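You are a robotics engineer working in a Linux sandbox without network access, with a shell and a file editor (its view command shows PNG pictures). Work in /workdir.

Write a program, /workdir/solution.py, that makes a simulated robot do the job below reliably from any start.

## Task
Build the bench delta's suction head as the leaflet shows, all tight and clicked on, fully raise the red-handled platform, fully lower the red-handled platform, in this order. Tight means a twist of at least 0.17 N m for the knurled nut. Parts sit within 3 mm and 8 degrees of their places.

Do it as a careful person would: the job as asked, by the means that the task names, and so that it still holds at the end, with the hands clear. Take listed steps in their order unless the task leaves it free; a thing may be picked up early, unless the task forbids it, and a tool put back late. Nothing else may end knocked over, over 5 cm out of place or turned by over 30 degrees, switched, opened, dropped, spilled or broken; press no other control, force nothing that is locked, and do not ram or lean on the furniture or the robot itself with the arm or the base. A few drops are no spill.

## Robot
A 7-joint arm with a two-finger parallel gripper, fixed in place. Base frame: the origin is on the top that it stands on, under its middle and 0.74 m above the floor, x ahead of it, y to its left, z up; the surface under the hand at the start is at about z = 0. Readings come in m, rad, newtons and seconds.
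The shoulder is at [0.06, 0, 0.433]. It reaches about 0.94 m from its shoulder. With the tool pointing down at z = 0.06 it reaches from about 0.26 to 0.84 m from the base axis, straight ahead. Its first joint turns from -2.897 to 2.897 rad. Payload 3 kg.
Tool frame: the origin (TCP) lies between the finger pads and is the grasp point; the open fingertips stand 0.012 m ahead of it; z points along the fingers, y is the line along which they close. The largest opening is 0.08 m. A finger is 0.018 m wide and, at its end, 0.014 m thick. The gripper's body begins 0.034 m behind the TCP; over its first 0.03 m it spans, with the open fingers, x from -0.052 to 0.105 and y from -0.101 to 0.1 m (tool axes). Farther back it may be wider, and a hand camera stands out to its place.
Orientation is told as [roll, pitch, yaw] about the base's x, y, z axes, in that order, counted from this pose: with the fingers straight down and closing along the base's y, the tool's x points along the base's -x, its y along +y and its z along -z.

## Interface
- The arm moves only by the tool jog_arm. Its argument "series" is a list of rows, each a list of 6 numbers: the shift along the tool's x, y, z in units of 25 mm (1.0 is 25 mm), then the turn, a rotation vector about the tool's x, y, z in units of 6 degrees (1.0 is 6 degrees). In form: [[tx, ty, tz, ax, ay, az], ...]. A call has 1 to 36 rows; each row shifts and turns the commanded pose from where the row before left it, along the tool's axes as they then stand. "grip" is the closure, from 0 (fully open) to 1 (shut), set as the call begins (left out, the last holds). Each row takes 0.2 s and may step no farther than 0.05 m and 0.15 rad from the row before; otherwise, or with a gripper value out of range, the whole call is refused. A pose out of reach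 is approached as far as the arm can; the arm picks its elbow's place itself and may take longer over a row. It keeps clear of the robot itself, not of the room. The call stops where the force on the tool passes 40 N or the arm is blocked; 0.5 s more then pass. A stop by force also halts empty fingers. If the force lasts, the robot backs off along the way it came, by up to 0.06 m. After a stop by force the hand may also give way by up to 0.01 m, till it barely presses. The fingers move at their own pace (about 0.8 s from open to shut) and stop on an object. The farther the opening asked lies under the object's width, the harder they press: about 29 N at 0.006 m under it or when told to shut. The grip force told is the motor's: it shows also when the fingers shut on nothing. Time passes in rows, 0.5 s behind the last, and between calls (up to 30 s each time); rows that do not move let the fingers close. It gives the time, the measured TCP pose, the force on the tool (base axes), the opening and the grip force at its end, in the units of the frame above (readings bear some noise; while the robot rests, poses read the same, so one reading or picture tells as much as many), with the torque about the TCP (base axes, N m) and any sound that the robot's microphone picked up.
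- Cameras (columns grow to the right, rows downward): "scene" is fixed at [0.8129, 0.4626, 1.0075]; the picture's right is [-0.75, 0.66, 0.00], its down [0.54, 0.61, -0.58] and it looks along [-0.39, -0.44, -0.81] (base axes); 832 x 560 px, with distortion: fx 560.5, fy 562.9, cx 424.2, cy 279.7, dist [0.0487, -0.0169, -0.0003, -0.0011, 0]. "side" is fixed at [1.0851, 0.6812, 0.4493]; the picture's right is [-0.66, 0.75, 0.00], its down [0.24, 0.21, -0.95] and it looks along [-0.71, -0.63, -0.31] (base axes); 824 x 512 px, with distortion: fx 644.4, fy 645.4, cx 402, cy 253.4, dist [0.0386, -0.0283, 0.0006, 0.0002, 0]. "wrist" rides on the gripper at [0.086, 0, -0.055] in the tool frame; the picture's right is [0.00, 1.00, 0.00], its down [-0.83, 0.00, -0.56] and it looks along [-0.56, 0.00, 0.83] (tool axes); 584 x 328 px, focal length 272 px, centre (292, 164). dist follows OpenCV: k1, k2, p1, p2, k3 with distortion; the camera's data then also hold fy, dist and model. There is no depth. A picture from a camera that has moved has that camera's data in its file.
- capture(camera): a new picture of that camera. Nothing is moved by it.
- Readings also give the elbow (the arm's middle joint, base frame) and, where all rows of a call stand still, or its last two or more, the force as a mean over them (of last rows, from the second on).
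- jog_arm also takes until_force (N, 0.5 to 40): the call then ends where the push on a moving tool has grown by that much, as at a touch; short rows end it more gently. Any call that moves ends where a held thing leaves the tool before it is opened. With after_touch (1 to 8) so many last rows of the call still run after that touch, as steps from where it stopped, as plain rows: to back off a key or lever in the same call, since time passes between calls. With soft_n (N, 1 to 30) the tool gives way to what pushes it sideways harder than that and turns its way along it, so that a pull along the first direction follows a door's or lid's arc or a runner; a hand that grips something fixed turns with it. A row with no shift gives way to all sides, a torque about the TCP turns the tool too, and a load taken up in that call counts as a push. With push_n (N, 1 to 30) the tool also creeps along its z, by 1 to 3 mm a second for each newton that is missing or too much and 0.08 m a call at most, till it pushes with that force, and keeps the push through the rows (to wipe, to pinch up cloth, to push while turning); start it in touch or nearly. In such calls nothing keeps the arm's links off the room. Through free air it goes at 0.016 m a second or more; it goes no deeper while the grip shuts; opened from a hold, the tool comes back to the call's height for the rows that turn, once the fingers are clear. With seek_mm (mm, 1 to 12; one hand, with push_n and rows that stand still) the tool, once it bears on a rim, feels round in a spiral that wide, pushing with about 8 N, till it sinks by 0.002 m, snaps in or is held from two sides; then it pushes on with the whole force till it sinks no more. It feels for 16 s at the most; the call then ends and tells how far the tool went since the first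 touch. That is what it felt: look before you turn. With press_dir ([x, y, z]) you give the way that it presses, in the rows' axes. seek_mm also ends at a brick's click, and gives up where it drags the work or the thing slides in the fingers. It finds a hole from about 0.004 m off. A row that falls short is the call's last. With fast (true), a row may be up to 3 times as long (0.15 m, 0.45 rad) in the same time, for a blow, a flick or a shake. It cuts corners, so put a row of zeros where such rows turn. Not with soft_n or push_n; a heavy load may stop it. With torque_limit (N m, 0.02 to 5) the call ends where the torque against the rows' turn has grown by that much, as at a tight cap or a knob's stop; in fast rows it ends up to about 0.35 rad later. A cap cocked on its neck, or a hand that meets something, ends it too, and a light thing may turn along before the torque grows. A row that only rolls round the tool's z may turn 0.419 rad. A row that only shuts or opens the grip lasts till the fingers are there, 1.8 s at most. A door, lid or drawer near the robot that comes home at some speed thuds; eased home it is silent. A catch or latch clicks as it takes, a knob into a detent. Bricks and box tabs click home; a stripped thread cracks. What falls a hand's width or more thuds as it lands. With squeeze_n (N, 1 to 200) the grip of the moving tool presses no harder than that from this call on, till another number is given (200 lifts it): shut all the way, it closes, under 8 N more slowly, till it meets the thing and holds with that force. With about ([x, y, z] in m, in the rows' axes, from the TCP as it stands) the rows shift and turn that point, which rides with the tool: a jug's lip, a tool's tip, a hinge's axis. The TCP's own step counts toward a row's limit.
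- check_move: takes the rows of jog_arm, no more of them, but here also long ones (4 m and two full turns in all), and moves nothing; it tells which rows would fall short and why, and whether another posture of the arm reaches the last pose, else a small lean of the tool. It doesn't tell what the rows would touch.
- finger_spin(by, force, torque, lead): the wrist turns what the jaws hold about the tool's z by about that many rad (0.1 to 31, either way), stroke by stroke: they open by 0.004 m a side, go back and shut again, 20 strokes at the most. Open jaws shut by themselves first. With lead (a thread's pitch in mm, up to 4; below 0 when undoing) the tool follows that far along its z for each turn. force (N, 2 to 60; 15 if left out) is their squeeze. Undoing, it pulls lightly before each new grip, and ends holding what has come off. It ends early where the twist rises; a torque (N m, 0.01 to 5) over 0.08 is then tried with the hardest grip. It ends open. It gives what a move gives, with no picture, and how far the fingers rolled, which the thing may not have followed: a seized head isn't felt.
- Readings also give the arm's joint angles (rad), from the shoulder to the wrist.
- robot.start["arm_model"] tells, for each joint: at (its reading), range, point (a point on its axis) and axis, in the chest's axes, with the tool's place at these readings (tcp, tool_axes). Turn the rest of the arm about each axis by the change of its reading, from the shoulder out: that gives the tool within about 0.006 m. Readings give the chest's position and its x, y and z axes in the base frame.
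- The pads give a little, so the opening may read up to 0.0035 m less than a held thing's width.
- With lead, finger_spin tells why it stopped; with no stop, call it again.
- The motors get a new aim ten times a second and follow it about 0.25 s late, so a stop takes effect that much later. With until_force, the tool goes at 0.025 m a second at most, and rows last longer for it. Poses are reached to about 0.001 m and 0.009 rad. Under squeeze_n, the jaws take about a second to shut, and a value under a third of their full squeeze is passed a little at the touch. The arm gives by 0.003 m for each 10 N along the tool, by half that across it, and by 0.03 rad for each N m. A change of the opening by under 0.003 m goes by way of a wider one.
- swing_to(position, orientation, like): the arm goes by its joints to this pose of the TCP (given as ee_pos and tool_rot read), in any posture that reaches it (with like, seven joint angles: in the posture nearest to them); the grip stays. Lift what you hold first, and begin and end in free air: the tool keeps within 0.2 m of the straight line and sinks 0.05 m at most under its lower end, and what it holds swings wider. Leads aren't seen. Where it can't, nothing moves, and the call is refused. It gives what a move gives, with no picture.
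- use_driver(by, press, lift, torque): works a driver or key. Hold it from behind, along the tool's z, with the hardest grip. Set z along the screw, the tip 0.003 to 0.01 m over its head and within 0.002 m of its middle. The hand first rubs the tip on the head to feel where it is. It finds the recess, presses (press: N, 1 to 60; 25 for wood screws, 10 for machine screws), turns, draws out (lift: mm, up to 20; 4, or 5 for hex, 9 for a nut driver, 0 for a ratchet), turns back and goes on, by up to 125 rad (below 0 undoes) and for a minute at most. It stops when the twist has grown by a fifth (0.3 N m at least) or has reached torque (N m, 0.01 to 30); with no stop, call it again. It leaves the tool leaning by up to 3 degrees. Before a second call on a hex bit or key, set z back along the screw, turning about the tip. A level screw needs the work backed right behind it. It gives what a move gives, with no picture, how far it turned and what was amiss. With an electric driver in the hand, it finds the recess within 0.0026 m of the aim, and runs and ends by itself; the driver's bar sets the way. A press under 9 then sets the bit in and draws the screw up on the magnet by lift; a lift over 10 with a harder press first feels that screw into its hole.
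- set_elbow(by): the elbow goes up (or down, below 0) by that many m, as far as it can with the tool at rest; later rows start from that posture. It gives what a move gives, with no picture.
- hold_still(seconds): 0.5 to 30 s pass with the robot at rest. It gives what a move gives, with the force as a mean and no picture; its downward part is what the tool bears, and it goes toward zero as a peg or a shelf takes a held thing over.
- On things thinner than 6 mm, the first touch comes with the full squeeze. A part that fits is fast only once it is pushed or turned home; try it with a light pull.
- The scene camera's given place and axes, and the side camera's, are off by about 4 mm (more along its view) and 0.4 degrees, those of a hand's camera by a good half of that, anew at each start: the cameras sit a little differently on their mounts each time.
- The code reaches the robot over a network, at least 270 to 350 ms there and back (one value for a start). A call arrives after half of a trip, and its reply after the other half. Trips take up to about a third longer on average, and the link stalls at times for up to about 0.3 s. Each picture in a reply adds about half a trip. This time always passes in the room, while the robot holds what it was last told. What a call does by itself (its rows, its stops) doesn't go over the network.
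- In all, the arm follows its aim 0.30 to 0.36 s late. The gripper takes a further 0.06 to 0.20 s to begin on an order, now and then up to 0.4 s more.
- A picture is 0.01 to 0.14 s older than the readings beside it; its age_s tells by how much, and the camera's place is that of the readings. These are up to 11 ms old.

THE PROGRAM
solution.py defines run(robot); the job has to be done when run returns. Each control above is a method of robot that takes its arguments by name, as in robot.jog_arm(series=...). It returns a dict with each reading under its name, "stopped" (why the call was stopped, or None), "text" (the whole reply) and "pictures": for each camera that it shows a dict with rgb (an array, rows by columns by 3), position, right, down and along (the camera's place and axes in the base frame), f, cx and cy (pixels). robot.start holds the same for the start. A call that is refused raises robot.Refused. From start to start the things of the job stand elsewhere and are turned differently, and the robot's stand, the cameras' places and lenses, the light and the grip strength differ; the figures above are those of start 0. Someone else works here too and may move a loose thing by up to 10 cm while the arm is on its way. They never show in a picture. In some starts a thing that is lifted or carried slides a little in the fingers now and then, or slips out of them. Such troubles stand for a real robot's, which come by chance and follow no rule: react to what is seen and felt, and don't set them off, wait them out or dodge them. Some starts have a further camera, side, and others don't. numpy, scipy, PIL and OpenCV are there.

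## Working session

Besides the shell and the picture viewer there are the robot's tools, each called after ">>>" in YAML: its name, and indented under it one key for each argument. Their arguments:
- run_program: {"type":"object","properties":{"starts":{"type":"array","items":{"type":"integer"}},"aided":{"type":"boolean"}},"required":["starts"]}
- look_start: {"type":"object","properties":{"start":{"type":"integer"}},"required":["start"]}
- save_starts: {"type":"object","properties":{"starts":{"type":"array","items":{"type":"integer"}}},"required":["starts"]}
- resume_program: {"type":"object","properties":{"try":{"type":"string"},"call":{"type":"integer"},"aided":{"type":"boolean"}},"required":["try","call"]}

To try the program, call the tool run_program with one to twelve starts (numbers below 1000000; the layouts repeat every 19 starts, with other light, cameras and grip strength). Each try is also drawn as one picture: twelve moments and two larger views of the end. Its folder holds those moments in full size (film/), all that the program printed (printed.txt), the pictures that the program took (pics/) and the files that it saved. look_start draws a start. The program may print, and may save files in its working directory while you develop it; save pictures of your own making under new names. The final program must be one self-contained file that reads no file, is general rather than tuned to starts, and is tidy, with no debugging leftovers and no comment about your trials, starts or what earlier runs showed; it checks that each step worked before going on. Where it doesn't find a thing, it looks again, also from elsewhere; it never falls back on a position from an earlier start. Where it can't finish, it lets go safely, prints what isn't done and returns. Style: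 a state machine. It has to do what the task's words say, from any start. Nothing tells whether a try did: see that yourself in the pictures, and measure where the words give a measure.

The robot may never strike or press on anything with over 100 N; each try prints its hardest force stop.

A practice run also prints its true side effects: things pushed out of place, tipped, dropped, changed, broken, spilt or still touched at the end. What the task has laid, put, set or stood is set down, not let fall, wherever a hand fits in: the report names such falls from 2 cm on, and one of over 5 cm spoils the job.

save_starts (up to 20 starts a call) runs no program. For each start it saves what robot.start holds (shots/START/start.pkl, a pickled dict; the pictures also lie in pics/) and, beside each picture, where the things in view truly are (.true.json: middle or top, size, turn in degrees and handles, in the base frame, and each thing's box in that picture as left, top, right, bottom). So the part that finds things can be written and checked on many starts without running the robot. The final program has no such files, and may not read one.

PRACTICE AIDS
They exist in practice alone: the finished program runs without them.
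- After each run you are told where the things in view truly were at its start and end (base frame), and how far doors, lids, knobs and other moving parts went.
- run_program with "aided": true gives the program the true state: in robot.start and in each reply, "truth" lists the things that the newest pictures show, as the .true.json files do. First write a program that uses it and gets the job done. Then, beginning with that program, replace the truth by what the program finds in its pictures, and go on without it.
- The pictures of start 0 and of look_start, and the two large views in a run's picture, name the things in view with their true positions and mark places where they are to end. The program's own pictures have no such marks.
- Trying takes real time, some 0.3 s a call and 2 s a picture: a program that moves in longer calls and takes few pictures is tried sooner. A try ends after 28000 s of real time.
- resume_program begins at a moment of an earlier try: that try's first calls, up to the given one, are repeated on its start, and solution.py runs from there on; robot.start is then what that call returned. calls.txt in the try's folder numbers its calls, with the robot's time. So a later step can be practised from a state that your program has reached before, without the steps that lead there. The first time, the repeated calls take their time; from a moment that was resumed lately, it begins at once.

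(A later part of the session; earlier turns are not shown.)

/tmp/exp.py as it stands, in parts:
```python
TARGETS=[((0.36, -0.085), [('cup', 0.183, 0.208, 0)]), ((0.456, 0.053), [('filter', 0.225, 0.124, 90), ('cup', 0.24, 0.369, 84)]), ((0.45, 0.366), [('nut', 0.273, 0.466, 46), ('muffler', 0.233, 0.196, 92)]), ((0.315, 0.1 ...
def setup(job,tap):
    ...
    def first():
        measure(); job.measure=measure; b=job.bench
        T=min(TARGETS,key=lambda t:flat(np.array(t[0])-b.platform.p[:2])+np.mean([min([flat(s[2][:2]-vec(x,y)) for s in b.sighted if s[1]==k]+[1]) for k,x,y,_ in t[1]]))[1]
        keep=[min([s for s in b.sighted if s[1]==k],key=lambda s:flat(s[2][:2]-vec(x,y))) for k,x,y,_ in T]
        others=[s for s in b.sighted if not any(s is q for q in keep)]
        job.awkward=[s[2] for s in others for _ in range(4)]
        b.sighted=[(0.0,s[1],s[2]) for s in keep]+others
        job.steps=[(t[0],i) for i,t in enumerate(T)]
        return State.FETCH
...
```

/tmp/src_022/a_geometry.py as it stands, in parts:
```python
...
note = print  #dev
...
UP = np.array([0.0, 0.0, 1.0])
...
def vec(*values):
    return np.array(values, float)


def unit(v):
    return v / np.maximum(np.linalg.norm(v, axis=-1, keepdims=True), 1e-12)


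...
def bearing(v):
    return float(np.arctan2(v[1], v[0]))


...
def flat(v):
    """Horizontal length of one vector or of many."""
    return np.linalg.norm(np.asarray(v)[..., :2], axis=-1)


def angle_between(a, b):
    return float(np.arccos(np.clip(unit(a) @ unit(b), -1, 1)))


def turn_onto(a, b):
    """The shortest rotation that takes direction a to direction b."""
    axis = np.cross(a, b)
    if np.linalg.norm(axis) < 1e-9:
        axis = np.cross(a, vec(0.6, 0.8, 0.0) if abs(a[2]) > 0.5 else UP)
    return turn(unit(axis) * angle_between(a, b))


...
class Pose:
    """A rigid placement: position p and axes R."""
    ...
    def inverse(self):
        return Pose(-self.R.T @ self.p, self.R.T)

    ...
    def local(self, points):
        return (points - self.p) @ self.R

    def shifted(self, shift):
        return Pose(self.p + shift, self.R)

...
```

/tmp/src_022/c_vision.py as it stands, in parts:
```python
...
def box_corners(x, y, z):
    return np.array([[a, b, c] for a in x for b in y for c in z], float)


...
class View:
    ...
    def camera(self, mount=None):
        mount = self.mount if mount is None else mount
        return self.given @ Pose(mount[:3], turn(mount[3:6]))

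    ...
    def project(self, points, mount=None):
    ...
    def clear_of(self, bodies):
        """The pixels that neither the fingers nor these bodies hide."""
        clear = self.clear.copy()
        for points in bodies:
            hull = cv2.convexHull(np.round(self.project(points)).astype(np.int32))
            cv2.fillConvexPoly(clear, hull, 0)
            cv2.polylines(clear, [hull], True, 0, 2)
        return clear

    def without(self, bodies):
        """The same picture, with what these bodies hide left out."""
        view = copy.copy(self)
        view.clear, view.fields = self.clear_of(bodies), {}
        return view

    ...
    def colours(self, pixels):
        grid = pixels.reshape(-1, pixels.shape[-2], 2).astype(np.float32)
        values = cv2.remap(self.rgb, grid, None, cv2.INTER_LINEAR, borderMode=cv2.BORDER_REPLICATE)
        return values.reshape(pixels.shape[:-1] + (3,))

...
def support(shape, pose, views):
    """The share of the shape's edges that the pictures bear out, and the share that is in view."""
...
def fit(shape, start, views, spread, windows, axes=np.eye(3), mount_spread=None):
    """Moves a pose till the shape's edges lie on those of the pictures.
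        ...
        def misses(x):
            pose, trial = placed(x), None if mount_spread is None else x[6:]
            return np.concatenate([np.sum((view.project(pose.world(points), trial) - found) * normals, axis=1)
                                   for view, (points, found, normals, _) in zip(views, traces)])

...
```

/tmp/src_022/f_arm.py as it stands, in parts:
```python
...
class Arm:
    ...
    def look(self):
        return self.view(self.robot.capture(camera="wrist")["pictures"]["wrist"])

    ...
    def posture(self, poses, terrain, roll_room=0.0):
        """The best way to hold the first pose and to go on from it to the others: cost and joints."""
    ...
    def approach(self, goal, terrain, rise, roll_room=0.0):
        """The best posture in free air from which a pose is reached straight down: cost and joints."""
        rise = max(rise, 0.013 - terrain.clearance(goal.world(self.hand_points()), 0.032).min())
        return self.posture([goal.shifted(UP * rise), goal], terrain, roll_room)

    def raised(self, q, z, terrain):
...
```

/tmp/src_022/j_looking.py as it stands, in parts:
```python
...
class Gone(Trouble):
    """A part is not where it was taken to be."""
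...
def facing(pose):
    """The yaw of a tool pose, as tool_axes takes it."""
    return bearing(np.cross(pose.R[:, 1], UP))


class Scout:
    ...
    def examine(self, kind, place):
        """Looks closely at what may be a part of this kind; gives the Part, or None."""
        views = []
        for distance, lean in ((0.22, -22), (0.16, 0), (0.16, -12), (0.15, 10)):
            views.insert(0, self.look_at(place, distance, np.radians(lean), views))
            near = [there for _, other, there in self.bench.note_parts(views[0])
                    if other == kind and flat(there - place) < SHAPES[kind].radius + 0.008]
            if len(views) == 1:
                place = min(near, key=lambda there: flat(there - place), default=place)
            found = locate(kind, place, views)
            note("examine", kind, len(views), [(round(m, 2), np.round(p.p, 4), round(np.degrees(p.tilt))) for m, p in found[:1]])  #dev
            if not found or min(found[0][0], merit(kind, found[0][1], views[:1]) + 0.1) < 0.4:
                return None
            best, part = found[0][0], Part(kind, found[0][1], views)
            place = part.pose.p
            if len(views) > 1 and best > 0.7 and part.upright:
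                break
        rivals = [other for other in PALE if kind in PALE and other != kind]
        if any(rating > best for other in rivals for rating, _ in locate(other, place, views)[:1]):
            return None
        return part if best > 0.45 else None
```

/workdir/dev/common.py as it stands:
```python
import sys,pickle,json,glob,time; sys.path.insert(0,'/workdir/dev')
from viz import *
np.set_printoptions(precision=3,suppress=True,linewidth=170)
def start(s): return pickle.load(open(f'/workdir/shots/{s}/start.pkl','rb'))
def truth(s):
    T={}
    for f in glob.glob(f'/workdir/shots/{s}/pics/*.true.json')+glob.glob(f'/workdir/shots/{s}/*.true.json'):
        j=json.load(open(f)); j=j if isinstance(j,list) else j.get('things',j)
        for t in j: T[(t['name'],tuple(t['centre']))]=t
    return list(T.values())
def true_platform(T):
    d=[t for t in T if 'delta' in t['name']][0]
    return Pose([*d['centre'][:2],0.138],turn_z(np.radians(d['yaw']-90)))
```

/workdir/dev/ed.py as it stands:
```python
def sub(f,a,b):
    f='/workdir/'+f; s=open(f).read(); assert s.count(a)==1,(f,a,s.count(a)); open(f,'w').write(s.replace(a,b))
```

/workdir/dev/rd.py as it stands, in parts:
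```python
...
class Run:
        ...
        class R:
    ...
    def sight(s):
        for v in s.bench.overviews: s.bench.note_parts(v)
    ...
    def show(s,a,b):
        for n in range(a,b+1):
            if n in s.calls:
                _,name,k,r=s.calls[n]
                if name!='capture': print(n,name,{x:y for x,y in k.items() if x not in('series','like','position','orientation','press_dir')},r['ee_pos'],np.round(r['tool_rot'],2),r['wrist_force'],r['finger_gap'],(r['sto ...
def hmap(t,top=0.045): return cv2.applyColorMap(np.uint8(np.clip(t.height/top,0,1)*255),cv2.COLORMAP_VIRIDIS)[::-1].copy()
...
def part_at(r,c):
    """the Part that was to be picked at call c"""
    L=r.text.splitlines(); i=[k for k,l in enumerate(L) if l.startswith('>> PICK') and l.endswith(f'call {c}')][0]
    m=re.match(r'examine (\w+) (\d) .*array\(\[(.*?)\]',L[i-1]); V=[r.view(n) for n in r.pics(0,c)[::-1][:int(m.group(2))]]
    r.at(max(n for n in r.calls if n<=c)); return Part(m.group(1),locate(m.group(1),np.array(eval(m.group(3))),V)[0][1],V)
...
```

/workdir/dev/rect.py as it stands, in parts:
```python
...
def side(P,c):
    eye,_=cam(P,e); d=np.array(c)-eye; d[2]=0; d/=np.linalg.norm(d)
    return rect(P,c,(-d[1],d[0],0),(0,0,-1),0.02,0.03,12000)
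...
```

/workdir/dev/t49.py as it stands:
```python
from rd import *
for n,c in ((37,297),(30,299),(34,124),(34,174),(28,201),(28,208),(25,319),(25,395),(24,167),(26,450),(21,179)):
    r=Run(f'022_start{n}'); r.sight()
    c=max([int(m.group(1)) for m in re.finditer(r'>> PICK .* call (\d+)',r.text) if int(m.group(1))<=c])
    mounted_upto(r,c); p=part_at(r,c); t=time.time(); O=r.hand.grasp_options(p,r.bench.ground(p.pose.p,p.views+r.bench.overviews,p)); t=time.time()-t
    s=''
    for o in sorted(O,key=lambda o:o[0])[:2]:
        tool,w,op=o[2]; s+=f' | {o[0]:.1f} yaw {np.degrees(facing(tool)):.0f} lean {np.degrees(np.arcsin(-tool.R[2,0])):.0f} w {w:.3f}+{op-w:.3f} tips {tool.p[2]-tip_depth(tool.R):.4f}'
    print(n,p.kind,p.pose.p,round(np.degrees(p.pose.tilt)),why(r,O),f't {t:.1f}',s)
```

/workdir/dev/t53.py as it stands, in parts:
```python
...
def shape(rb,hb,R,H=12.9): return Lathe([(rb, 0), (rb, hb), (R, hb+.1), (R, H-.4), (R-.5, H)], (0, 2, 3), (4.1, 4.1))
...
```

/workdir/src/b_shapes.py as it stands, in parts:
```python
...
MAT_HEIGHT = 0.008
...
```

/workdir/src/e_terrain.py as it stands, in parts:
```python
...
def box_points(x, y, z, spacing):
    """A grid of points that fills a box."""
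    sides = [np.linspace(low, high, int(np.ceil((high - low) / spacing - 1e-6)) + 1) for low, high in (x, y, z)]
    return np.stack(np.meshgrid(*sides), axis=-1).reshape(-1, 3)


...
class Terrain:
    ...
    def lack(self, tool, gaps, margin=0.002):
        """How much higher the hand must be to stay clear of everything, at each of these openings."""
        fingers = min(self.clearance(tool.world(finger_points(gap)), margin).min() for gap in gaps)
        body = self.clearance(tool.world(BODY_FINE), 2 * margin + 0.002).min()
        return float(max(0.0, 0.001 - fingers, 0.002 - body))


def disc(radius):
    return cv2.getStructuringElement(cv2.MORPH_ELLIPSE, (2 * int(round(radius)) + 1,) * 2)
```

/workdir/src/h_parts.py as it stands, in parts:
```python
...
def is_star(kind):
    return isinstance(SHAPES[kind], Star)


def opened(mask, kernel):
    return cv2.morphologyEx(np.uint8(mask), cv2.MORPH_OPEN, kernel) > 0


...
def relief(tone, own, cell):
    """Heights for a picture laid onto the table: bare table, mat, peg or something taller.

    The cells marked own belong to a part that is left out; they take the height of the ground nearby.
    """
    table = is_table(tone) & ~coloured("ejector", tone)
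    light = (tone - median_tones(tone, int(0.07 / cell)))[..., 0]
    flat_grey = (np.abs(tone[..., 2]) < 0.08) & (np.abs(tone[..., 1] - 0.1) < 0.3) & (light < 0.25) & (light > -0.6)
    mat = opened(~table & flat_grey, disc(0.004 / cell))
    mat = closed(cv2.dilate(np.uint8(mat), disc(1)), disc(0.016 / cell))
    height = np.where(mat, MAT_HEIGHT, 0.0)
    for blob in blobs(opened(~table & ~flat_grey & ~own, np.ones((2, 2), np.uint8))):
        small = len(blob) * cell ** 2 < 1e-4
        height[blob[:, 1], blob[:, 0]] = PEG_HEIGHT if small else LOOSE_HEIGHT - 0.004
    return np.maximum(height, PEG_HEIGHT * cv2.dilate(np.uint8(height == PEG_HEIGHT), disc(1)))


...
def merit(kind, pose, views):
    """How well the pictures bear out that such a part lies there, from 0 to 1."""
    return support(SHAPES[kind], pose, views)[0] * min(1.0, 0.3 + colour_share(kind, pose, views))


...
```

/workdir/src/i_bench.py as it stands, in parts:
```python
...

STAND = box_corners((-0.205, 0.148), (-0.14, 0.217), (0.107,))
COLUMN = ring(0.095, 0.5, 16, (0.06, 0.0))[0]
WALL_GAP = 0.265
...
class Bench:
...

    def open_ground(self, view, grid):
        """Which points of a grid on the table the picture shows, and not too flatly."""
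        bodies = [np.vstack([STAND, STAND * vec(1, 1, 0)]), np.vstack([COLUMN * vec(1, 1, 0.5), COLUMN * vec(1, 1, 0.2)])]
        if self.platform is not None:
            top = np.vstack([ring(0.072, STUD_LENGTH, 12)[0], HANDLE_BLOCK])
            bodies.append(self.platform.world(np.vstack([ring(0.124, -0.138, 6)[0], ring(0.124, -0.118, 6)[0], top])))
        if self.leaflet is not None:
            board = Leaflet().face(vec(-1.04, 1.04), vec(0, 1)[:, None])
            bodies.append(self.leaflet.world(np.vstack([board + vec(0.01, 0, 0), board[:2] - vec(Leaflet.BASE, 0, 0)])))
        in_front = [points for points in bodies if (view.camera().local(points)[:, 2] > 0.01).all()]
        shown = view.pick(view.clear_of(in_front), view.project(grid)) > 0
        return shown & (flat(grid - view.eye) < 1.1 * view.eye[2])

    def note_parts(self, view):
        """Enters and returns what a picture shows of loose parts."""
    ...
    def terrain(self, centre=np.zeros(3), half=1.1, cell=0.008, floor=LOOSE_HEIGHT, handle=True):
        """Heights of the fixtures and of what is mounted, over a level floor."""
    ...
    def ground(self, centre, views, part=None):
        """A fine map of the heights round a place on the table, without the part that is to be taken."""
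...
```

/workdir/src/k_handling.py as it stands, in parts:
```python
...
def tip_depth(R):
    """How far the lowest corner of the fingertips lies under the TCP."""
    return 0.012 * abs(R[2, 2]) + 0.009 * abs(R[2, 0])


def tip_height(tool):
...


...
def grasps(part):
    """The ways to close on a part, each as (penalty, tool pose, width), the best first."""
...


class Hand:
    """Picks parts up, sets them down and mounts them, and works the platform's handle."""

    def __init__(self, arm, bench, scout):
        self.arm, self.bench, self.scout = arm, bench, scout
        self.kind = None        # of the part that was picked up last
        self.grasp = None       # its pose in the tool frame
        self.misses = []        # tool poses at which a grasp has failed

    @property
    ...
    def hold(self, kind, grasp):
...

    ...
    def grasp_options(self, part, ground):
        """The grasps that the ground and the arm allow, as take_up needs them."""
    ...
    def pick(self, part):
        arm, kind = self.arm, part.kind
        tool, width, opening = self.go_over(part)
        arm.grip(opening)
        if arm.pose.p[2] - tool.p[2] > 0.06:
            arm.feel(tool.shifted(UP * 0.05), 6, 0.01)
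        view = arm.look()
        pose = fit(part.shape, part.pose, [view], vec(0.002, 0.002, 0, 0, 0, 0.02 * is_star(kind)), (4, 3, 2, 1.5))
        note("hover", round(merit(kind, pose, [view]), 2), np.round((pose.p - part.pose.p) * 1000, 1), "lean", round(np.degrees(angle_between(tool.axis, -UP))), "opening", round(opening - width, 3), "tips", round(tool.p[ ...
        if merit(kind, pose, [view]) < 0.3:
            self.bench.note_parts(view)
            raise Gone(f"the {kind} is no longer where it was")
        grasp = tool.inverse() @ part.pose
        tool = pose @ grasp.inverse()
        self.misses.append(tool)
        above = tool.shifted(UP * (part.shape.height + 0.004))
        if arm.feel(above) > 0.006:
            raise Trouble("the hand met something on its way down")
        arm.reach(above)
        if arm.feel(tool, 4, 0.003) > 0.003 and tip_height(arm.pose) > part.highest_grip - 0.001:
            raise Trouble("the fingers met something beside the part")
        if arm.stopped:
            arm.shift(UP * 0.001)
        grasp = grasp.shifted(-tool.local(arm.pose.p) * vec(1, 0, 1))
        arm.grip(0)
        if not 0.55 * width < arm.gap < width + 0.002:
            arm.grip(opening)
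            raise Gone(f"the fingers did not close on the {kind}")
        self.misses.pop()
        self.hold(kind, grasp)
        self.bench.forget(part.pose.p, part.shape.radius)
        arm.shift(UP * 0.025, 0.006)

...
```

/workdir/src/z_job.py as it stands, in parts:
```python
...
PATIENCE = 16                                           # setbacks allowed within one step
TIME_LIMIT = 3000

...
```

```bash
cd /workdir; python - <<'E'
import sys; sys.path.insert(0,'dev')
from ed import sub
sub('src/f_arm.py','''        return self.posture([goal.shifted(UP * rise), goal], terrain, roll_room)
''','''        if rise > 0.3:
            return np.inf, None
        cost, q = self.posture([goal.shifted(UP * rise), goal], terrain, roll_room)
        return cost + 3 * max(0.0, rise - 0.12), q
''')
sub('src/c_vision.py','''        clear = self.clear.copy()
        for points in bodies:
            hull = cv2.convexHull(np.round(self.project(points)).astype(np.int32))
            cv2.fillConvexPoly(clear, hull, 0)
            cv2.polylines(clear, [hull], True, 0, 2)
        return clear
''','''        clear = self.clear.copy()
        for points in bodies:
            ahead = points[self.camera().local(points)[:, 2] > 0.01]
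            if len(ahead):
                hull = cv2.convexHull(np.round(self.project(ahead)).astype(np.int32))
                cv2.fillConvexPoly(clear, hull, 0)
                cv2.polylines(clear, [hull], True, 0, 2)
        return clear
''')
sub('src/i_bench.py','''STAND = box_corners((-0.205, 0.148), (-0.14, 0.217), (0.107,))
''','''STAND = box_points((-0.205, 0.148), (-0.14, 0.217), (0.107, 0.107), 0.025)
''')
sub('src/i_bench.py','''    def open_ground(self, view, grid):
        """Which points of a grid on the table the picture shows, and not too flatly."""
        bodies =''','''    def fixtures(self):
        """The outlines of what may hide the table from a camera."""
        bodies =''')
sub('src/i_bench.py','''        in_front = [points for points in bodies if (view.camera().local(points)[:, 2] > 0.01).all()]
        shown = view.pick(view.clear_of(in_front), view.project(grid)) > 0
''','''        return bodies

    def open_ground(self, view, grid):
        """Which points of a grid on the table the picture shows, and not too flatly."""
        shown = view.pick(view.clear_of(self.fixtures()), view.project(grid)) > 0
''')
sub('src/k_handling.py','''        view = arm.look()
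        pose = fit(part.shape, part.pose, [view], vec(0.002, 0.002, 0, 0, 0, 0.02 * is_star(kind)), (4, 3, 2, 1.5))
        note("hover", round(merit(kind, pose, [view]), 2), np.round((pose.p - part.pose.p) * 1000, 1), "lean", round(np.degrees(angle_between(tool.axis, -UP))), "opening", round(opening - width, 3), "tips", round(tool.p[2] - tip_depth(tool.R), 4))  #dev
        if merit(kind, pose, [view]) < 0.3:
            self.bench.note_parts(view)
            raise Gone(f"the {kind} is no longer where it was")
        grasp = tool.inverse() @ part.pose
        tool = pose @ grasp.inverse()
        self.misses.append(tool)
''','''        self.misses.append(tool)
        note("grasp", "lean", round(np.degrees(angle_between(tool.axis, -UP))), "opening", round(opening - width, 3), "tips", round(tip_height(tool), 4))  #dev
        grasp = tool.inverse() @ part.pose
        tool = self.scout.confirm(part) @ grasp.inverse()
''')
sub('src/j_looking.py','''        return part if best > 0.45 else None
''','''        return part if best > 0.5 else None

    def confirm(self, part):
        """The part's pose by a last picture before the grasp, unless a fixture hides it."""
        kind, view = part.kind, self.arm.look().without(self.bench.fixtures())
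        if support(part.shape, part.pose, [view])[1] < 0.35:
            note("hover hidden")  #dev
            return part.pose
        pose = fit(part.shape, part.pose, [view], vec(0.002, 0.002, 0, 0, 0, 0.02 * is_star(kind)), (4, 3, 2, 1.5))
        note("hover", round(merit(kind, pose, [view]), 2), np.round((pose.p - part.pose.p) * 1000, 1), round(support(part.shape, part.pose, [view])[1], 2))  #dev
        if merit(kind, pose, [view]) < 0.3:
            self.bench.note_parts(view)
            raise Gone(f"the {kind} is no longer where it was")
        return pose
''')
E
grep -n "STAND" src/*.py; grep -n "PICK\|examine\|hover\|set down\|in hand" runs/023_start25/log.txt | head -40
```

```text
src/i_bench.py:5:STAND = box_points((-0.205, 0.148), (-0.14, 0.217), (0.107, 0.107), 0.025)
src/i_bench.py:53:        bodies = [np.vstack([STAND, STAND * vec(1, 1, 0)]), np.vstack([COLUMN * vec(1, 1, 0.5), COLUMN * vec(1, 1, 0.2)])]
src/i_bench.py:101:        for points in (STAND, COLUMN, ring(0.015, 1.5, 16, POST[:2])[0]):
src/j_looking.py:50:        todo = (reach < 0.9) & (from_wall > 0.15) & ~plan.footprint(STAND) & (flat(grid - near) < radius)
4:examine nut 1 [(0.64, array([0.2719, 0.4647, 0.0176]), 49)]
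5:examine nut 2 [(0.65, array([0.2729, 0.4662, 0.0112]), 44)]
6:examine nut 3 [(0.62, array([0.2725, 0.4661, 0.0107]), 45)]
7:examine nut 4 [(0.68, array([0.2726, 0.4662, 0.0106]), 45)]
8:>> PICK [('nut', 0)] t 93.8 call 32
9:hover 0.68 [0.2 0.1 0. ] lean 20 opening 0.012 tips 0.0087
10:PICK: the fingers did not close on the nut
12:examine nut 1 [(0.55, array([0.2754, 0.4701, 0.018 ]), 51)]
13:examine nut 2 [(0.45, array([0.2752, 0.4688, 0.0111]), 84)]
14:examine nut 3 [(0.46, array([0.2768, 0.4714, 0.0115]), 37)]
15:examine nut 4 [(0.45, array([0.2738, 0.4693, 0.0102]), 89)]
17:examine nut 1 [(0.38, array([0.264 , 0.3809, 0.0115]), 86)]
19:examine nut 1 [(0.43, array([0.4197, 0.3963, 0.0115]), 80)]
20:examine nut 2 [(0.29, array([0.4291, 0.4151, 0.0141]), 90)]
22:examine nut 1 [(0.21, array([0.1781, 0.4293, 0.0179]), 51)]
```

```bash
cd /workdir; cat > dev/t55.py <<'E'
from rd import *
r=Run('023_start25'); r.sight(); p=part_at(r,32)
print(p.pose.p, np.degrees(p.pose.tilt), np.degrees(bearing(p.pose.axis)))
g=r.bench.ground(p.pose.p,p.views+r.bench.overviews,p)
O=r.hand.grasp_options(p,g)
for o in sorted(O,key=lambda o:o[0])[:4]:
    tool,w,op=o[2]; print(f' | {o[0]:.1f} yaw {np.degrees(facing(tool)):.0f} lean {np.degrees(np.arcsin(-tool.R[2,0])):.0f} w {w:.3f}+{op-w:.3f} tips {tool.p[2]-tip_depth(tool.R):.4f}')
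h=hmap(g)[60:140,60:140]
grid=g.grid(0.009)
ims=[cv2.resize(np.uint8(v.colours(v.project(grid)))[::-1,:,::-1][60:140,60:140],None,fx=4,fy=4,interpolation=cv2.INTER_CUBIC) for v in p.views[:2]]
cv2.imwrite('/workdir/v/a.png',np.hstack(ims+[cv2.resize(h,None,fx=4,fy=4,interpolation=cv2.INTER_NEAREST)]))
r.show(32,44)
E
python dev/t55.py
```

```text
[0.2725 0.4661 0.0105] 44.75503646290927 40.78711208767424
 | 5.9 yaw 131 lean -30 w 0.023+0.012 tips 0.0087
 | 5.9 yaw 131 lean -10 w 0.023+0.012 tips 0.0087
 | 6.0 yaw -49 lean 30 w 0.023+0.012 tips 0.0087
 | 6.1 yaw 131 lean -20 w 0.023+0.012 tips 0.0087
33 swing_to {} [0.2734, 0.4666, 0.073] [-0.    0.34  2.28] [0.5, 0.4, 0.9] 0.0801  
34 jog_arm {'grip': 0.5621026336845822} [0.2734, 0.4666, 0.0729] [0.   0.34 2.28] [0.4, 1.0, 0.0] 0.035  
36 jog_arm {'until_force': 5} [0.2723, 0.4665, 0.0398] [0.   0.34 2.28] [-0.4, 0.2, -0.6] 0.035  
37 jog_arm {} [0.2727, 0.4668, 0.0398] [0.   0.34 2.28] [-0.5, 1.1, 0.5] 0.035  
38 jog_arm {} [0.2728, 0.4669, 0.0407] [0.   0.35 2.28] [0.3, 0.3, 0.8] 0.035  
39 jog_arm {} [0.2743, 0.4666, 0.0396] [0.   0.34 2.28] [0.2, 0.6, 0.6] 0.035  
40 jog_arm {'until_force': 4} [0.2738, 0.4665, 0.0235] [0.   0.34 2.28] [-0.6, 0.1, -0.2] 0.035  
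41 jog_arm {'grip': 1.0} [0.2743, 0.467, 0.024] [-0.    0.34  2.28] [1.9, 1.1, 1.0] 0.0123  
42 jog_arm {'grip': 0.5621026336845822} [0.2735, 0.4664, 0.0228] [-0.    0.34  2.28] [0.7, 1.0, -0.3] 0.0346  
43 jog_arm {'until_force': 15} [0.2737, 0.4665, 0.0692] [-0.    0.34  2.28] [0.2, -0.9, 0.5] 0.0346  
44 swing_to {} [0.2703, 0.4728, 0.1453] [0.   0.38 1.15] [1.0, 0.0, 1.0] 0.0346  
```

View /workdir/v/a.png

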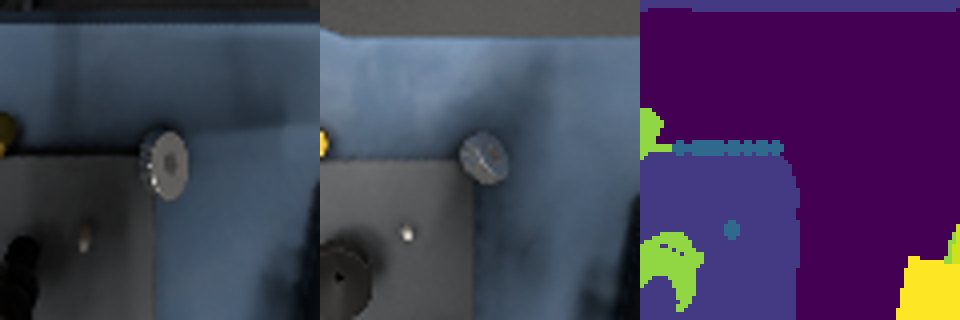

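```bash
cd /workdir; python - <<'E'
import sys; sys.path.insert(0,'dev')
from ed import sub
sub('src/h_parts.py','''    flat_grey = (np.abs(tone[..., 2]) < 0.08) & (np.abs(tone[..., 1] - 0.1) < 0.3) & (light < 0.25) & (light > -0.6)
    mat = opened(~table & flat_grey, disc(0.004 / cell))
''','''    grey, dark = (np.abs(tone[..., 2]) < 0.08) & (np.abs(tone[..., 1] - 0.1) < 0.3), light < -0.6
    flat_grey = np.where(dark, ~opened(dark, disc(0.004 / cell)), grey & (light < 0.25))
    mat = opened(~table & flat_grey & ~own, disc(0.004 / cell))
''')
E
python dev/t55.py | head -5; python dev/t49.py
```

```text
[0.2725 0.4661 0.0105] 44.75503646290927 40.78711208767424
 | 5.6 yaw -49 lean -0 w 0.023+0.012 tips 0.0087
 | 5.7 yaw -49 lean -10 w 0.023+0.012 tips 0.0087
 | 5.7 yaw 131 lean -20 w 0.023+0.012 tips 0.0087
 | 5.9 yaw 131 lean -30 w 0.023+0.012 tips 0.0087
37 nut [0.4922 0.1828 0.0075] 15 options 44 finite 44 routes [13, 13, 12, 13] start clear 0.020 best [0.7, 0.8] t 1.4  | 0.7 yaw 90 lean -15 w 0.023+0.012 tips 0.0055 | 0.8 yaw 90 lean -10 w 0.023+0.012 tips 0.0062
30 nut [0.4775 0.2598 0.0109] 47 options 13 finite 13 routes [12, 13, 13, 12] start clear 0.025 best [0.7, 0.8] t 0.9  | 0.7 yaw 46 lean -25 w 0.023+0.012 tips 0.0052 | 0.8 yaw 46 lean -20 w 0.023+0.012 tips 0.0060
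34 filter [0.1719 0.1418 0.0064] 0 options 46 finite 6 routes [13, 13, 13, 13] start clear 0.034 best [6.2, 6.7] t 5.5  | 6.2 yaw 0 lean -45 w 0.017+0.012 tips 0.0014 | 6.7 yaw 15 lean -35 w 0.017+0.007 tips 0.0084
34 filter [0.1719 0.1416 0.0061] 0 options 46 finite 10 routes [13, 13, 13, 13] start clear 0.034 best [5.9, 6.1] t 5.5  | 5.9 yaw 15 lean -40 w 0.017+0.012 tips 0.0011 | 6.1 yaw 15 lean -35 w 0.017+0.007 tips 0.0011
28 nut [0.1539 0.2348 0.0058] 0 options 7 finite 7 routes [13, 13, 13, 13] start clear 0.057 best [3.3, 3.3] t 2.6  | 3.3 yaw 60 lean -25 w 0.023+0.012 tips 0.0063 | 3.3 yaw 75 lean -25 w 0.023+0.012 tips 0.0063
28 nut [0.2819 0.0988 0.0138] 0 options 48 finite 44 routes [11, 11, 13, 13] start clear 0.036 best [1.0, 1.0] t 1.3  | 1.0 yaw -120 lean -0 w 0.023+0.012 tips 0.0108 | 1.0 yaw -135 lean -0 w 0.023+0.012 tips 0.0108
25 nut [0.2725 0.4663 0.0105] 45 options 24 finite 24 routes [12, 12, 13, 13] start clear 0.025 best [5.6, 5.7] t 1.2  | 5.6 yaw -47 lean -0 w 0.023+0.012 tips 0.0087 | 5.7 yaw -47 lean -10 w 0.023+0.012 tips 0.0087
25 muffler [0.2334 0.1962 0.008 ] 94 options 8 finite 8 routes [12, 12, 12, 12] start clear 0.022 best [7.1, 7.3] t 1.9  | 7.1 yaw 61 lean -40 w 0.024+0.012 tips 0.0053 | 7.3 yaw 61 lean -50 w 0.024+0.012 tips 0.0056
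24 filter [0.2251 0.1243 0.0074] 90 options 8 finite 8 routes [9, 10, 10, 9] start clear 0.027 best [1.6, 1.9] t 0.8  | 1.6 yaw 40 lean -35 w 0.017+0.012 tips 0.0027 | 1.9 yaw -140 lean 25 w 0.017+0.012 tips 0.0010
26 cup [0.0862 0.6814 0.0138] 180 options 48 finite 30 routes [12, 12, 12, 13] start clear 0.027 best [5.0, 5.1] t 1.4  | 5.0 yaw -105 lean -50 w 0.029+0.012 tips 0.0042 | 5.1 yaw 15 lean -50 w 0.029+0.012 tips 0.0064
21 filter [0.2399 0.1781 0.0078] 90 options 2 finite 2 routes [12, 12] start clear 0.021 best [1.7, 2.2] t 0.7  | 1.7 yaw 70 lean -50 w 0.017+0.012 tips 0.0043 | 2.2 yaw 70 lean -50 w 0.017+0.007 tips 0.0043
```

View /workdir/v/a.png

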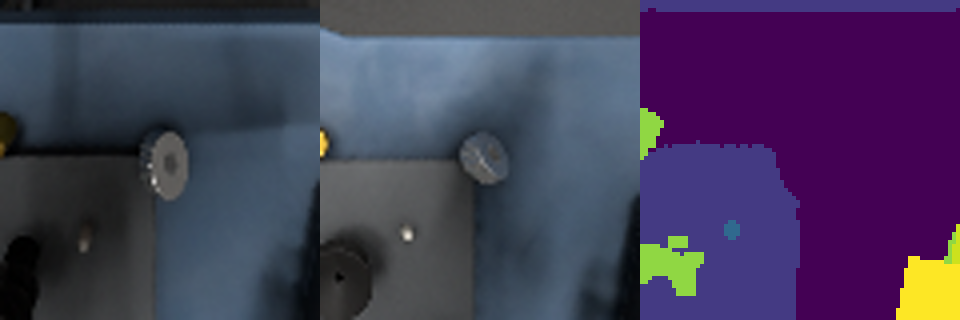

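```bash
cd /workdir; python - <<'E'
import sys; sys.path.insert(0,'dev')
from ed import sub
sub('src/h_parts.py','''    flat_grey = np.where(dark, ~opened(dark, disc(0.004 / cell)), grey & (light < 0.25))
''','''    bulky = cv2.dilate(np.uint8(opened(dark, disc(0.004 / cell))), disc(0.012 / cell)) > 0
    flat_grey = np.where(dark, ~bulky, grey & (light < 0.25))
''')
E
cat >> dev/t55.py <<'E'
print(p.highest_grip,p.shape.height,p.shape.radius,r.bench.level,MAT_HEIGHT)
for pen,tool,w in grasps(p)[:30]:
    print(f'{pen:.2f} yaw {np.degrees(facing(tool)):.0f} lean {np.degrees(np.arcsin(-tool.R[2,0])):.0f} w {w:.3f}',[round(tip_height(tool)+g.lack(tool,(w,w+s),m),4) for s,m in ((.012,.002),(.007,.002),(.005,0))], r.arm.approach(tool.shifted(UP*.007),r.bench.terrain(),0.05)[0])
E
python dev/t55.py | grep -v "jog_arm\|swing"; grep -n "class Lathe" -A48 src/b_shapes.py; grep -n "SHAPES = " -A14 src/b_shapes.py
```

```text
[0.2725 0.4661 0.0105] 44.75503646290927 40.78711208767424
 | 5.6 yaw -49 lean -0 w 0.023+0.012 tips 0.0087
 | 5.7 yaw -49 lean -10 w 0.023+0.012 tips 0.0087
 | 5.7 yaw 131 lean -20 w 0.023+0.012 tips 0.0087
 | 5.9 yaw 131 lean -30 w 0.023+0.012 tips 0.0087
0.011400276141719123 0.0129 0.0114 -0.0002840249109584414 0.008
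0.16 yaw 41 lean -25 w 0.023 [0.0552, 0.0552, 0.0506] 0.4895857629116004
0.16 yaw 41 lean -20 w 0.023 [0.0527, 0.0527, 0.0527] 0.42967405180285034
0.16 yaw -139 lean 20 w 0.023 [0.0527, 0.0527, 0.0527] 0.30495926210923335
0.16 yaw -139 lean 25 w 0.023 [0.0552, 0.0552, 0.0506] 0.463858034361363
0.18 yaw 41 lean -30 w 0.023 [0.0581, 0.0581, 0.0526] 0.5610119224839429
0.18 yaw 41 lean -15 w 0.023 [0.0504, 0.0504, 0.0504] 0.3843616322236507
0.18 yaw -139 lean 15 w 0.023 [0.0504, 0.0504, 0.0504] 0.25404995253000134
0.18 yaw -139 lean 30 w 0.023 [0.0581, 0.0581, 0.0526] 0.5501171929305424
0.21 yaw 41 lean -35 w 0.023 [0.0549, 0.0549, 0.0549] 0.4603722087724882
0.21 yaw 41 lean -10 w 0.023 [0.0484, 0.0484, 0.0484] 0.3290566340486635
0.21 yaw -139 lean 10 w 0.023 [0.0484, 0.0484, 0.0484] 0.22417784097314078
0.21 yaw -139 lean 35 w 0.023 [0.0549, 0.0549, 0.0549] 0.3406246526433928
0.26 yaw 41 lean -40 w 0.023 [0.0575, 0.0575, 0.0575] 0.35512540423239886
0.26 yaw -139 lean 5 w 0.023 [0.0467, 0.0467, 0.0467] 0.2164919701668483
0.32 yaw 41 lean -45 w 0.023 [0.0603, 0.0603, 0.0603] 0.351266051070829
0.32 yaw -139 lean -0 w 0.023 [0.0454, 0.0454, 0.0454] 0.22290825053106805
0.34 yaw 41 lean -5 w 0.023 [0.0467, 0.0467, 0.0467] 0.3344692583986641
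0.39 yaw -139 lean -5 w 0.023 [0.0439, 0.0439, 0.0439] 0.23388793097014274
0.39 yaw 41 lean -50 w 0.023 [0.0634, 0.0634, 0.0634] 0.3557381424714516
0.50 yaw 41 lean -0 w 0.023 [0.0454, 0.0454, 0.0454] 0.32380824862218116
0.55 yaw -139 lean -10 w 0.023 [0.0427, 0.0427, 0.0407] 0.27804731855987336
0.66 yaw 41 lean 5 w 0.023 [0.0439, 0.0439, 0.0439] 0.35381099103930247
0.72 yaw -139 lean -15 w 0.023 [0.039, 0.039, 0.039] 0.4067270635582564
0.83 yaw 41 lean 10 w 0.023 [0.0427, 0.0427, 0.0407] 0.39924295018300804
0.91 yaw -139 lean -20 w 0.023 [0.0376, 0.0376, 0.0376] 0.5076277940265636
1.01 yaw 41 lean 15 w 0.023 [0.039, 0.039, 0.039] 0.5260437671119157
1.10 yaw -139 lean -25 w 0.023 [0.0366, 0.0366, 0.0252] 0.4939214446127065
1.19 yaw 41 lean 20 w 0.023 [0.0376, 0.0376, 0.0376] 0.627820523443642
1.30 yaw -139 lean -30 w 0.023 [0.0281, 0.0281, 0.0226] 0.49226434149503995
1.51 yaw -139 lean -35 w 0.023 [0.0312, 0.0312, 0.0249] 0.506358852365214
44:class Lathe:
45-    """A turned part, given in mm. Its frame lies at half height, with z towards the end that goes on top."""
46-
47-    BASES = (0.0, MAT_HEIGHT / 2, MAT_HEIGHT)
48-
49-    def __init__(self, profile, rims, bores):
50-        profile = np.array(profile) / 1000
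51-        self.height = profile[-1, 1]
52-        self.radii, self.levels = profile[:, 0], profile[:, 1] - self.height / 2
53-        self.radius = self.radii.max()
54-        self.rims = joined([ring(self.radii[i], self.levels[i], int(8 + 2400 * self.radii[i])) for i in rims])
55-        self.bores = [(end, ring(r / 1000, end * self.height / 2, 36)) for end, r in zip((-1, 1), bores) if r]
56-        self.stances = [[np.eye(3), END_OVER_END.R]] + [      # standing, leaning and lying
57-            [turn(heading(a) * np.radians(tilt)) for a in np.radians(np.arange(0, 360, step))]
58-            for tilt, step in ((35, 20), (86, 10))]
59-
60-    def outline(self, eye):
61-        pieces = [self.rims] + [bore for end, bore in self.bores if end * unit(eye)[2] > 0.35]
62-        for i in np.flatnonzero(np.diff(self.levels) > 0.003):
63-            levels = self.levels[i:i + 2]
64-            pieces += flanks(self.radii[i:i + 2], levels, eye, int(700 * np.ptp(levels)) + 2)
65-        points, tangents = joined(pieces)
66-        steps = vec(0.0006, 0.0015, 0.003, 0.005, 0.008, 0.012, 0.017, 0.023)[:, None, None]
67-        sight = points + steps * unit(eye - points)
68-        wall = np.interp(sight[..., 2], self.levels, self.radii, left=0, right=0)
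69-        seen = ~(flat(sight) < wall - 0.0002).any(axis=0)
70-        return points[seen], tangents[seen]
71-
72-    def hull(self):
73-        return np.concatenate([ring(r, z, 16)[0] for r, z in zip(self.radii, self.levels)])
74-
75-    def pieces(self):
76-        """Convex pieces that make up the shape."""
77-        return [self.hull()]
78-
79-    def rest_height(self, tilt):
80-        """Height of the middle over a level surface that the part touches."""
81-        return float(np.max(self.radii * np.sin(tilt) - self.levels * np.cos(tilt)))
82-
83-
84-def tube(radius, height, bore):
85-    profile = [(radius - 0.5, 0), (radius, 0.4), (radius, height - 0.4), (radius - 0.5, height)]
86-    return Lathe(profile, (1, 2), (bore, bore))
87-
88-
89-class Star:
90-    """A three-armed plate. Its frame lies at half height, with x along one arm."""
91-
92-    ARM_HALF_WIDTH = 0.010
167:SHAPES = {
168-    "gasket": Star(0.005),
169-    "manifold": Star(0.012),
170-    "ejector": tube(13.2, 14, 4.3),
171-    "filter": tube(8.65, 14, 4.3),
172-    "nut": Lathe([(8, 0), (8, 3), (11.4, 3.1), (11.4, 12.5), (10.9, 12.9)], (0, 2, 3), (4.1, 4.1)),
173-    "muffler": tube(7.8, 21.4, 0),
174-    "cup": Lathe([(7.7, 0), (7.7, 9), (13.2, 13.2), (10, 16.5), (14, 19.8), (10, 23), (14.75, 28.3)],
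175-                 (0, 2, 4, 6), (4.2, 0)),
176-    "pedestal": tube(14, 12, 2.5),
177-}
```

```bash
cd /workdir; python - <<'E'
import sys; sys.path.insert(0,'dev')
from ed import sub
sub('src/k_handling.py','''class Hand:
''','''def squeezed(shape, grasp, gap):
    """How a tilted part sits once the fingers have closed on it: held by its ends, or round its side."""
    ways = ((vec(0, np.sign(grasp.axis[1]), 0), shape.height), (unit(grasp.axis * vec(1, 0, 1)), 2 * shape.radius))
    axis, _ = min(ways, key=lambda way: angle_between(way[0], grasp.axis) + 200 * abs(way[1] - gap))
    return Pose(grasp.p * vec(1, 0, 1), turn_onto(grasp.axis, axis) @ grasp.R)


class Hand:
''')
sub('src/k_handling.py','''        if not 0.55 * width < arm.gap < width + 0.002:
''','''        if not 0.55 * (width if part.standing else part.shape.height) < arm.gap < width + 0.002:
''')
sub('src/k_handling.py','''        self.hold(kind, grasp)
        self.bench.forget''','''        self.hold(kind, grasp if part.standing else squeezed(part.shape, grasp, arm.gap))
        self.bench.forget''')
E
grep -n "def turn_onto" -A8 src/a_geometry.py;  grep -n "def unit" -A3 src/a_geometry.py; grep -n "def angle_between" -A3 src/a_geometry.py; cat dev/devrun.py dev/summ.py; cat src/g_finding.py
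```

```text
57:def turn_onto(a, b):
58-    """The shortest rotation that takes direction a to direction b."""
59-    axis = np.cross(a, b)
60-    if np.linalg.norm(axis) < 1e-9:
61-        axis = np.cross(a, vec(0.6, 0.8, 0.0) if abs(a[2]) > 0.5 else UP)
62-    return turn(unit(axis) * angle_between(a, b))
63-
64-
65-def tool_axes(yaw, lean=0.0):
20:def unit(v):
21-    return v / np.maximum(np.linalg.norm(v, axis=-1, keepdims=True), 1e-12)
22-
23-
53:def angle_between(a, b):
54-    return float(np.arccos(np.clip(unit(a) @ unit(b), -1, 1)))
55-
56-
import sys,traceback; sys.path.insert(0,'/workdir/dev')
from tap import *
import io,contextlib
import z_job
from z_job import *
def devrun(robot,setup=None,keep=True):
    tap=Tap(robot); t0=time.time(); out=open('log.txt','w',buffering=1)
    job=Job(tap)
    with contextlib.redirect_stdout(out):
        try:
            if setup: setup(job,tap)
            job.run()
        except Exception: traceback.print_exc(file=out)
    out.close()
    b=job.bench
    if keep:
        for l in tap.log: l['pic']['rgb']=cv2.imencode('.png',np.ascontiguousarray(l['pic']['rgb']))[1]
        pickle.dump(dict(start=dict(robot.start),log=tap.log,calls=tap.calls,mount=job.arm.mount,platform=b.platform and (b.platform.p,b.platform.R),leaflet=b.leaflet and (b.leaflet.p,b.leaflet.R)),open('data.pkl','wb'))
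    L=open('log.txt').read().splitlines()
    print('rt %.0f'%(time.time()-t0),L[-1][:150] if L else '')
import sys,glob,re
for d in sorted(glob.glob(f'/workdir/runs/{sys.argv[1]}_start*'),key=lambda d:int(d.split('start')[1])):
    n=int(d.split('start')[1]); L=open(d+'/log.txt').read().splitlines(); last=''; out={}
    for l in L:
        m=re.match(r">> (\w+) \[(.*)\] t (\S+) call (\d+)",l)
        if m: last=m; continue
        if re.match(r'[A-Z_]+: ',l) or 'Error' in l or l.startswith('set down') or 'crack' in l or 'its limit' in l or 'blocked' in l or 'thud' in l:
            t='set down' if l.startswith('set down') else 'thud' if 'thud' in l else 'limit '+l.split()[1] if 'its limit' in l else l.strip()[:52]
            out.setdefault((re.sub(r"[(') ]",'',last.group(2)),t),[]).append(last.group(4))
    ref=sum('REFUSED' in l for l in L)
    print(f'== {n} (L{n%19}) t={last.group(3)} ref {ref}',*['DONE' for l in L if l.startswith('The job')],'; '.join(f"{k[0]} c{v[0]}{'x%d'%len(v) if len(v)>1 else ''} {k[1]}" for k,v in out.items()))
from f_arm import *  #dev

# -------------------------------------------------------- finding the fixtures

HANDLE = vec(0.096, 0.0, 0.004)     # its middle, in the platform's frame
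LEVEL = [1, 1, 0, 0, 0, 1]          # what stands on the table only slides and turns


def blobs(mask, smallest=1):
    """The connected parts of a mask, each as its (column, row) pixels."""
    count, labels, stats, _ = cv2.connectedComponentsWithStats(mask.astype(np.uint8))
    return [np.argwhere(labels == i)[:, ::-1] for i in range(1, count) if stats[i, 4] >= smallest]


def find_platform(views):
    """The platform's pose from its red handle and its six edges, or None."""
    shape, found = Platform(), []
    for view in views:
        tone = tones(cv2.GaussianBlur(view.rgb, (0, 0), 1.0)) - view.cast
        red = (tone[..., 1] < -0.5) & (tone[..., 2] < -0.15) & (view.clear > 0)
        for blob in blobs(red, 30):
            handle = view.on_level(blob.mean(axis=0), PLATFORM_HEIGHT + 0.008)
            if flat(handle) > 1.0 or not 0.012 < np.sqrt(len(blob)) / view.scale(handle) < 0.05:
                continue
            handle[2] = PLATFORM_HEIGHT
            tries = [slide(shape, Pose(handle - HANDLE[0] * heading(a), turn_z(a)), view, 0.012, 2.0)
                     for a in np.radians(np.arange(0, 360, 6))]
            for _, pose in sorted(tries, key=lambda item: -item[0])[:3]:
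                pose = fit(shape, pose, [view], vec(0.01, 0.01, 0, 0, 0, 0.1), (5, 3, 2))
                share, shown = support(shape, pose, [view])
                found.append((share * shown * min(1.0, view.scale(pose.p) / 900), share, pose))
    _, share, pose = max(found, key=lambda item: item[0], default=(0, 0, None))
    return pose if share > 0.35 else None


def find_leaflet(views, plan, on_table):
    """The pose of the leaflet, a pale board that stands within the table's outline, or None."""
    shape, across = Leaflet(), np.linspace(-0.9, 0.9, 7)
    places = plan.grid()[::3, ::3][on_table[::3, ::3]]
    base = shape.face(vec(-0.7, 0.7), 0.6)
    paper = shape.face(across, vec(0.08, 0.36, 0.64, 0.92)[:, None])
    foot = shape.face(across, 0.0) + vec(0.025, 0, 0)
    rim = np.vstack([shape.face(vec(-1.2, 1.2)[:, None], vec(0.25, 0.5, 0.75)), shape.face(across, 1.13)])
    points, yaws = np.vstack([paper, foot, rim]), np.radians(np.arange(0, 360, 10))
    scores = np.array([-1e3 * ~plan.at(on_table, places[:, None] + base @ turn_z(yaw).T).all(axis=1) for yaw in yaws])
    for view in views:
        tone = tones(view.rgb) - view.cast
        table = is_table(tone)
        pale = (tone[..., 0] > 0.2) & ~table
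        pale = cv2.blur(cv2.morphologyEx(np.float32(pale), cv2.MORPH_CLOSE, disc(7)), (7, 7))
        for i, yaw in enumerate(yaws):
            pixels = view.project(places[:, None] + points @ turn_z(yaw).T)
            white, blue = view.pick(pale, pixels), view.pick(table, pixels)
            merit = np.hstack([(white - 0.5 - blue)[:, :len(paper)], (0.5 * blue - white)[:, len(paper):]])
            scores[i] += (merit * view.shows(pixels)).sum(axis=1)
    found = []
    for i, k in zip(*np.unravel_index(np.argsort(-scores, axis=None)[:6], scores.shape)):
        pose = fit(shape, Pose(places[k], turn_z(yaws[i])), views, vec(0.02, 0.02, 0, 0, 0, 0.1), (14, 10, 7, 4))
        shares = [support(shape, fit(shape, pose, [view], 0.01 * np.array(LEVEL), (4, 2)), [view]) for view in views]
        found.append((sum((share - 0.25) * shown for share, shown in shares), pose))
    merit, pose = max(found, key=lambda item: item[0])
    return pose if merit > 0.1 else None
```

```bash
cd /workdir; python - <<'E'
import sys; sys.path.insert(0,'dev')
from ed import sub
sub('src/k_handling.py','np.sign(grasp.axis[1])','np.copysign(1, grasp.axis[1])')
sub('src/z_job.py','TIME_LIMIT = 3000','TIME_LIMIT = 5000')
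s=open('/tmp/exp.py').read()
s=s.replace("job.awkward=[s[2] for s in others for _ in range(4)]","job.awkward=[s[2] for s in others for _ in range(4) if all(flat(s[2]-q[2])>0.03 for q in keep)]")
s=s.replace("[('filter', 0.225, 0.124, 90), ('cup', 0.24, 0.369, 84)]","[('cup', 0.24, 0.369, 84)]").replace("[('nut', 0.478, 0.26, 46), ('cup', 0.163, 0.197, 0)]","[('cup', 0.163, 0.197, 0)]")
open('/tmp/exp.py','w').write(s)
E
python dev/build.py /tmp/exp.py; python dev/t39.py 2>&1 | tail -5
```

```text
2170 lines
Traceback (most recent call last):
  File "/workdir/dev/t39.py", line 5, in <module>
    for n in range(int(sys.argv[1]),int(sys.argv[2])):
                       ~~~~~~~~^^^
IndexError: list index out of range
```

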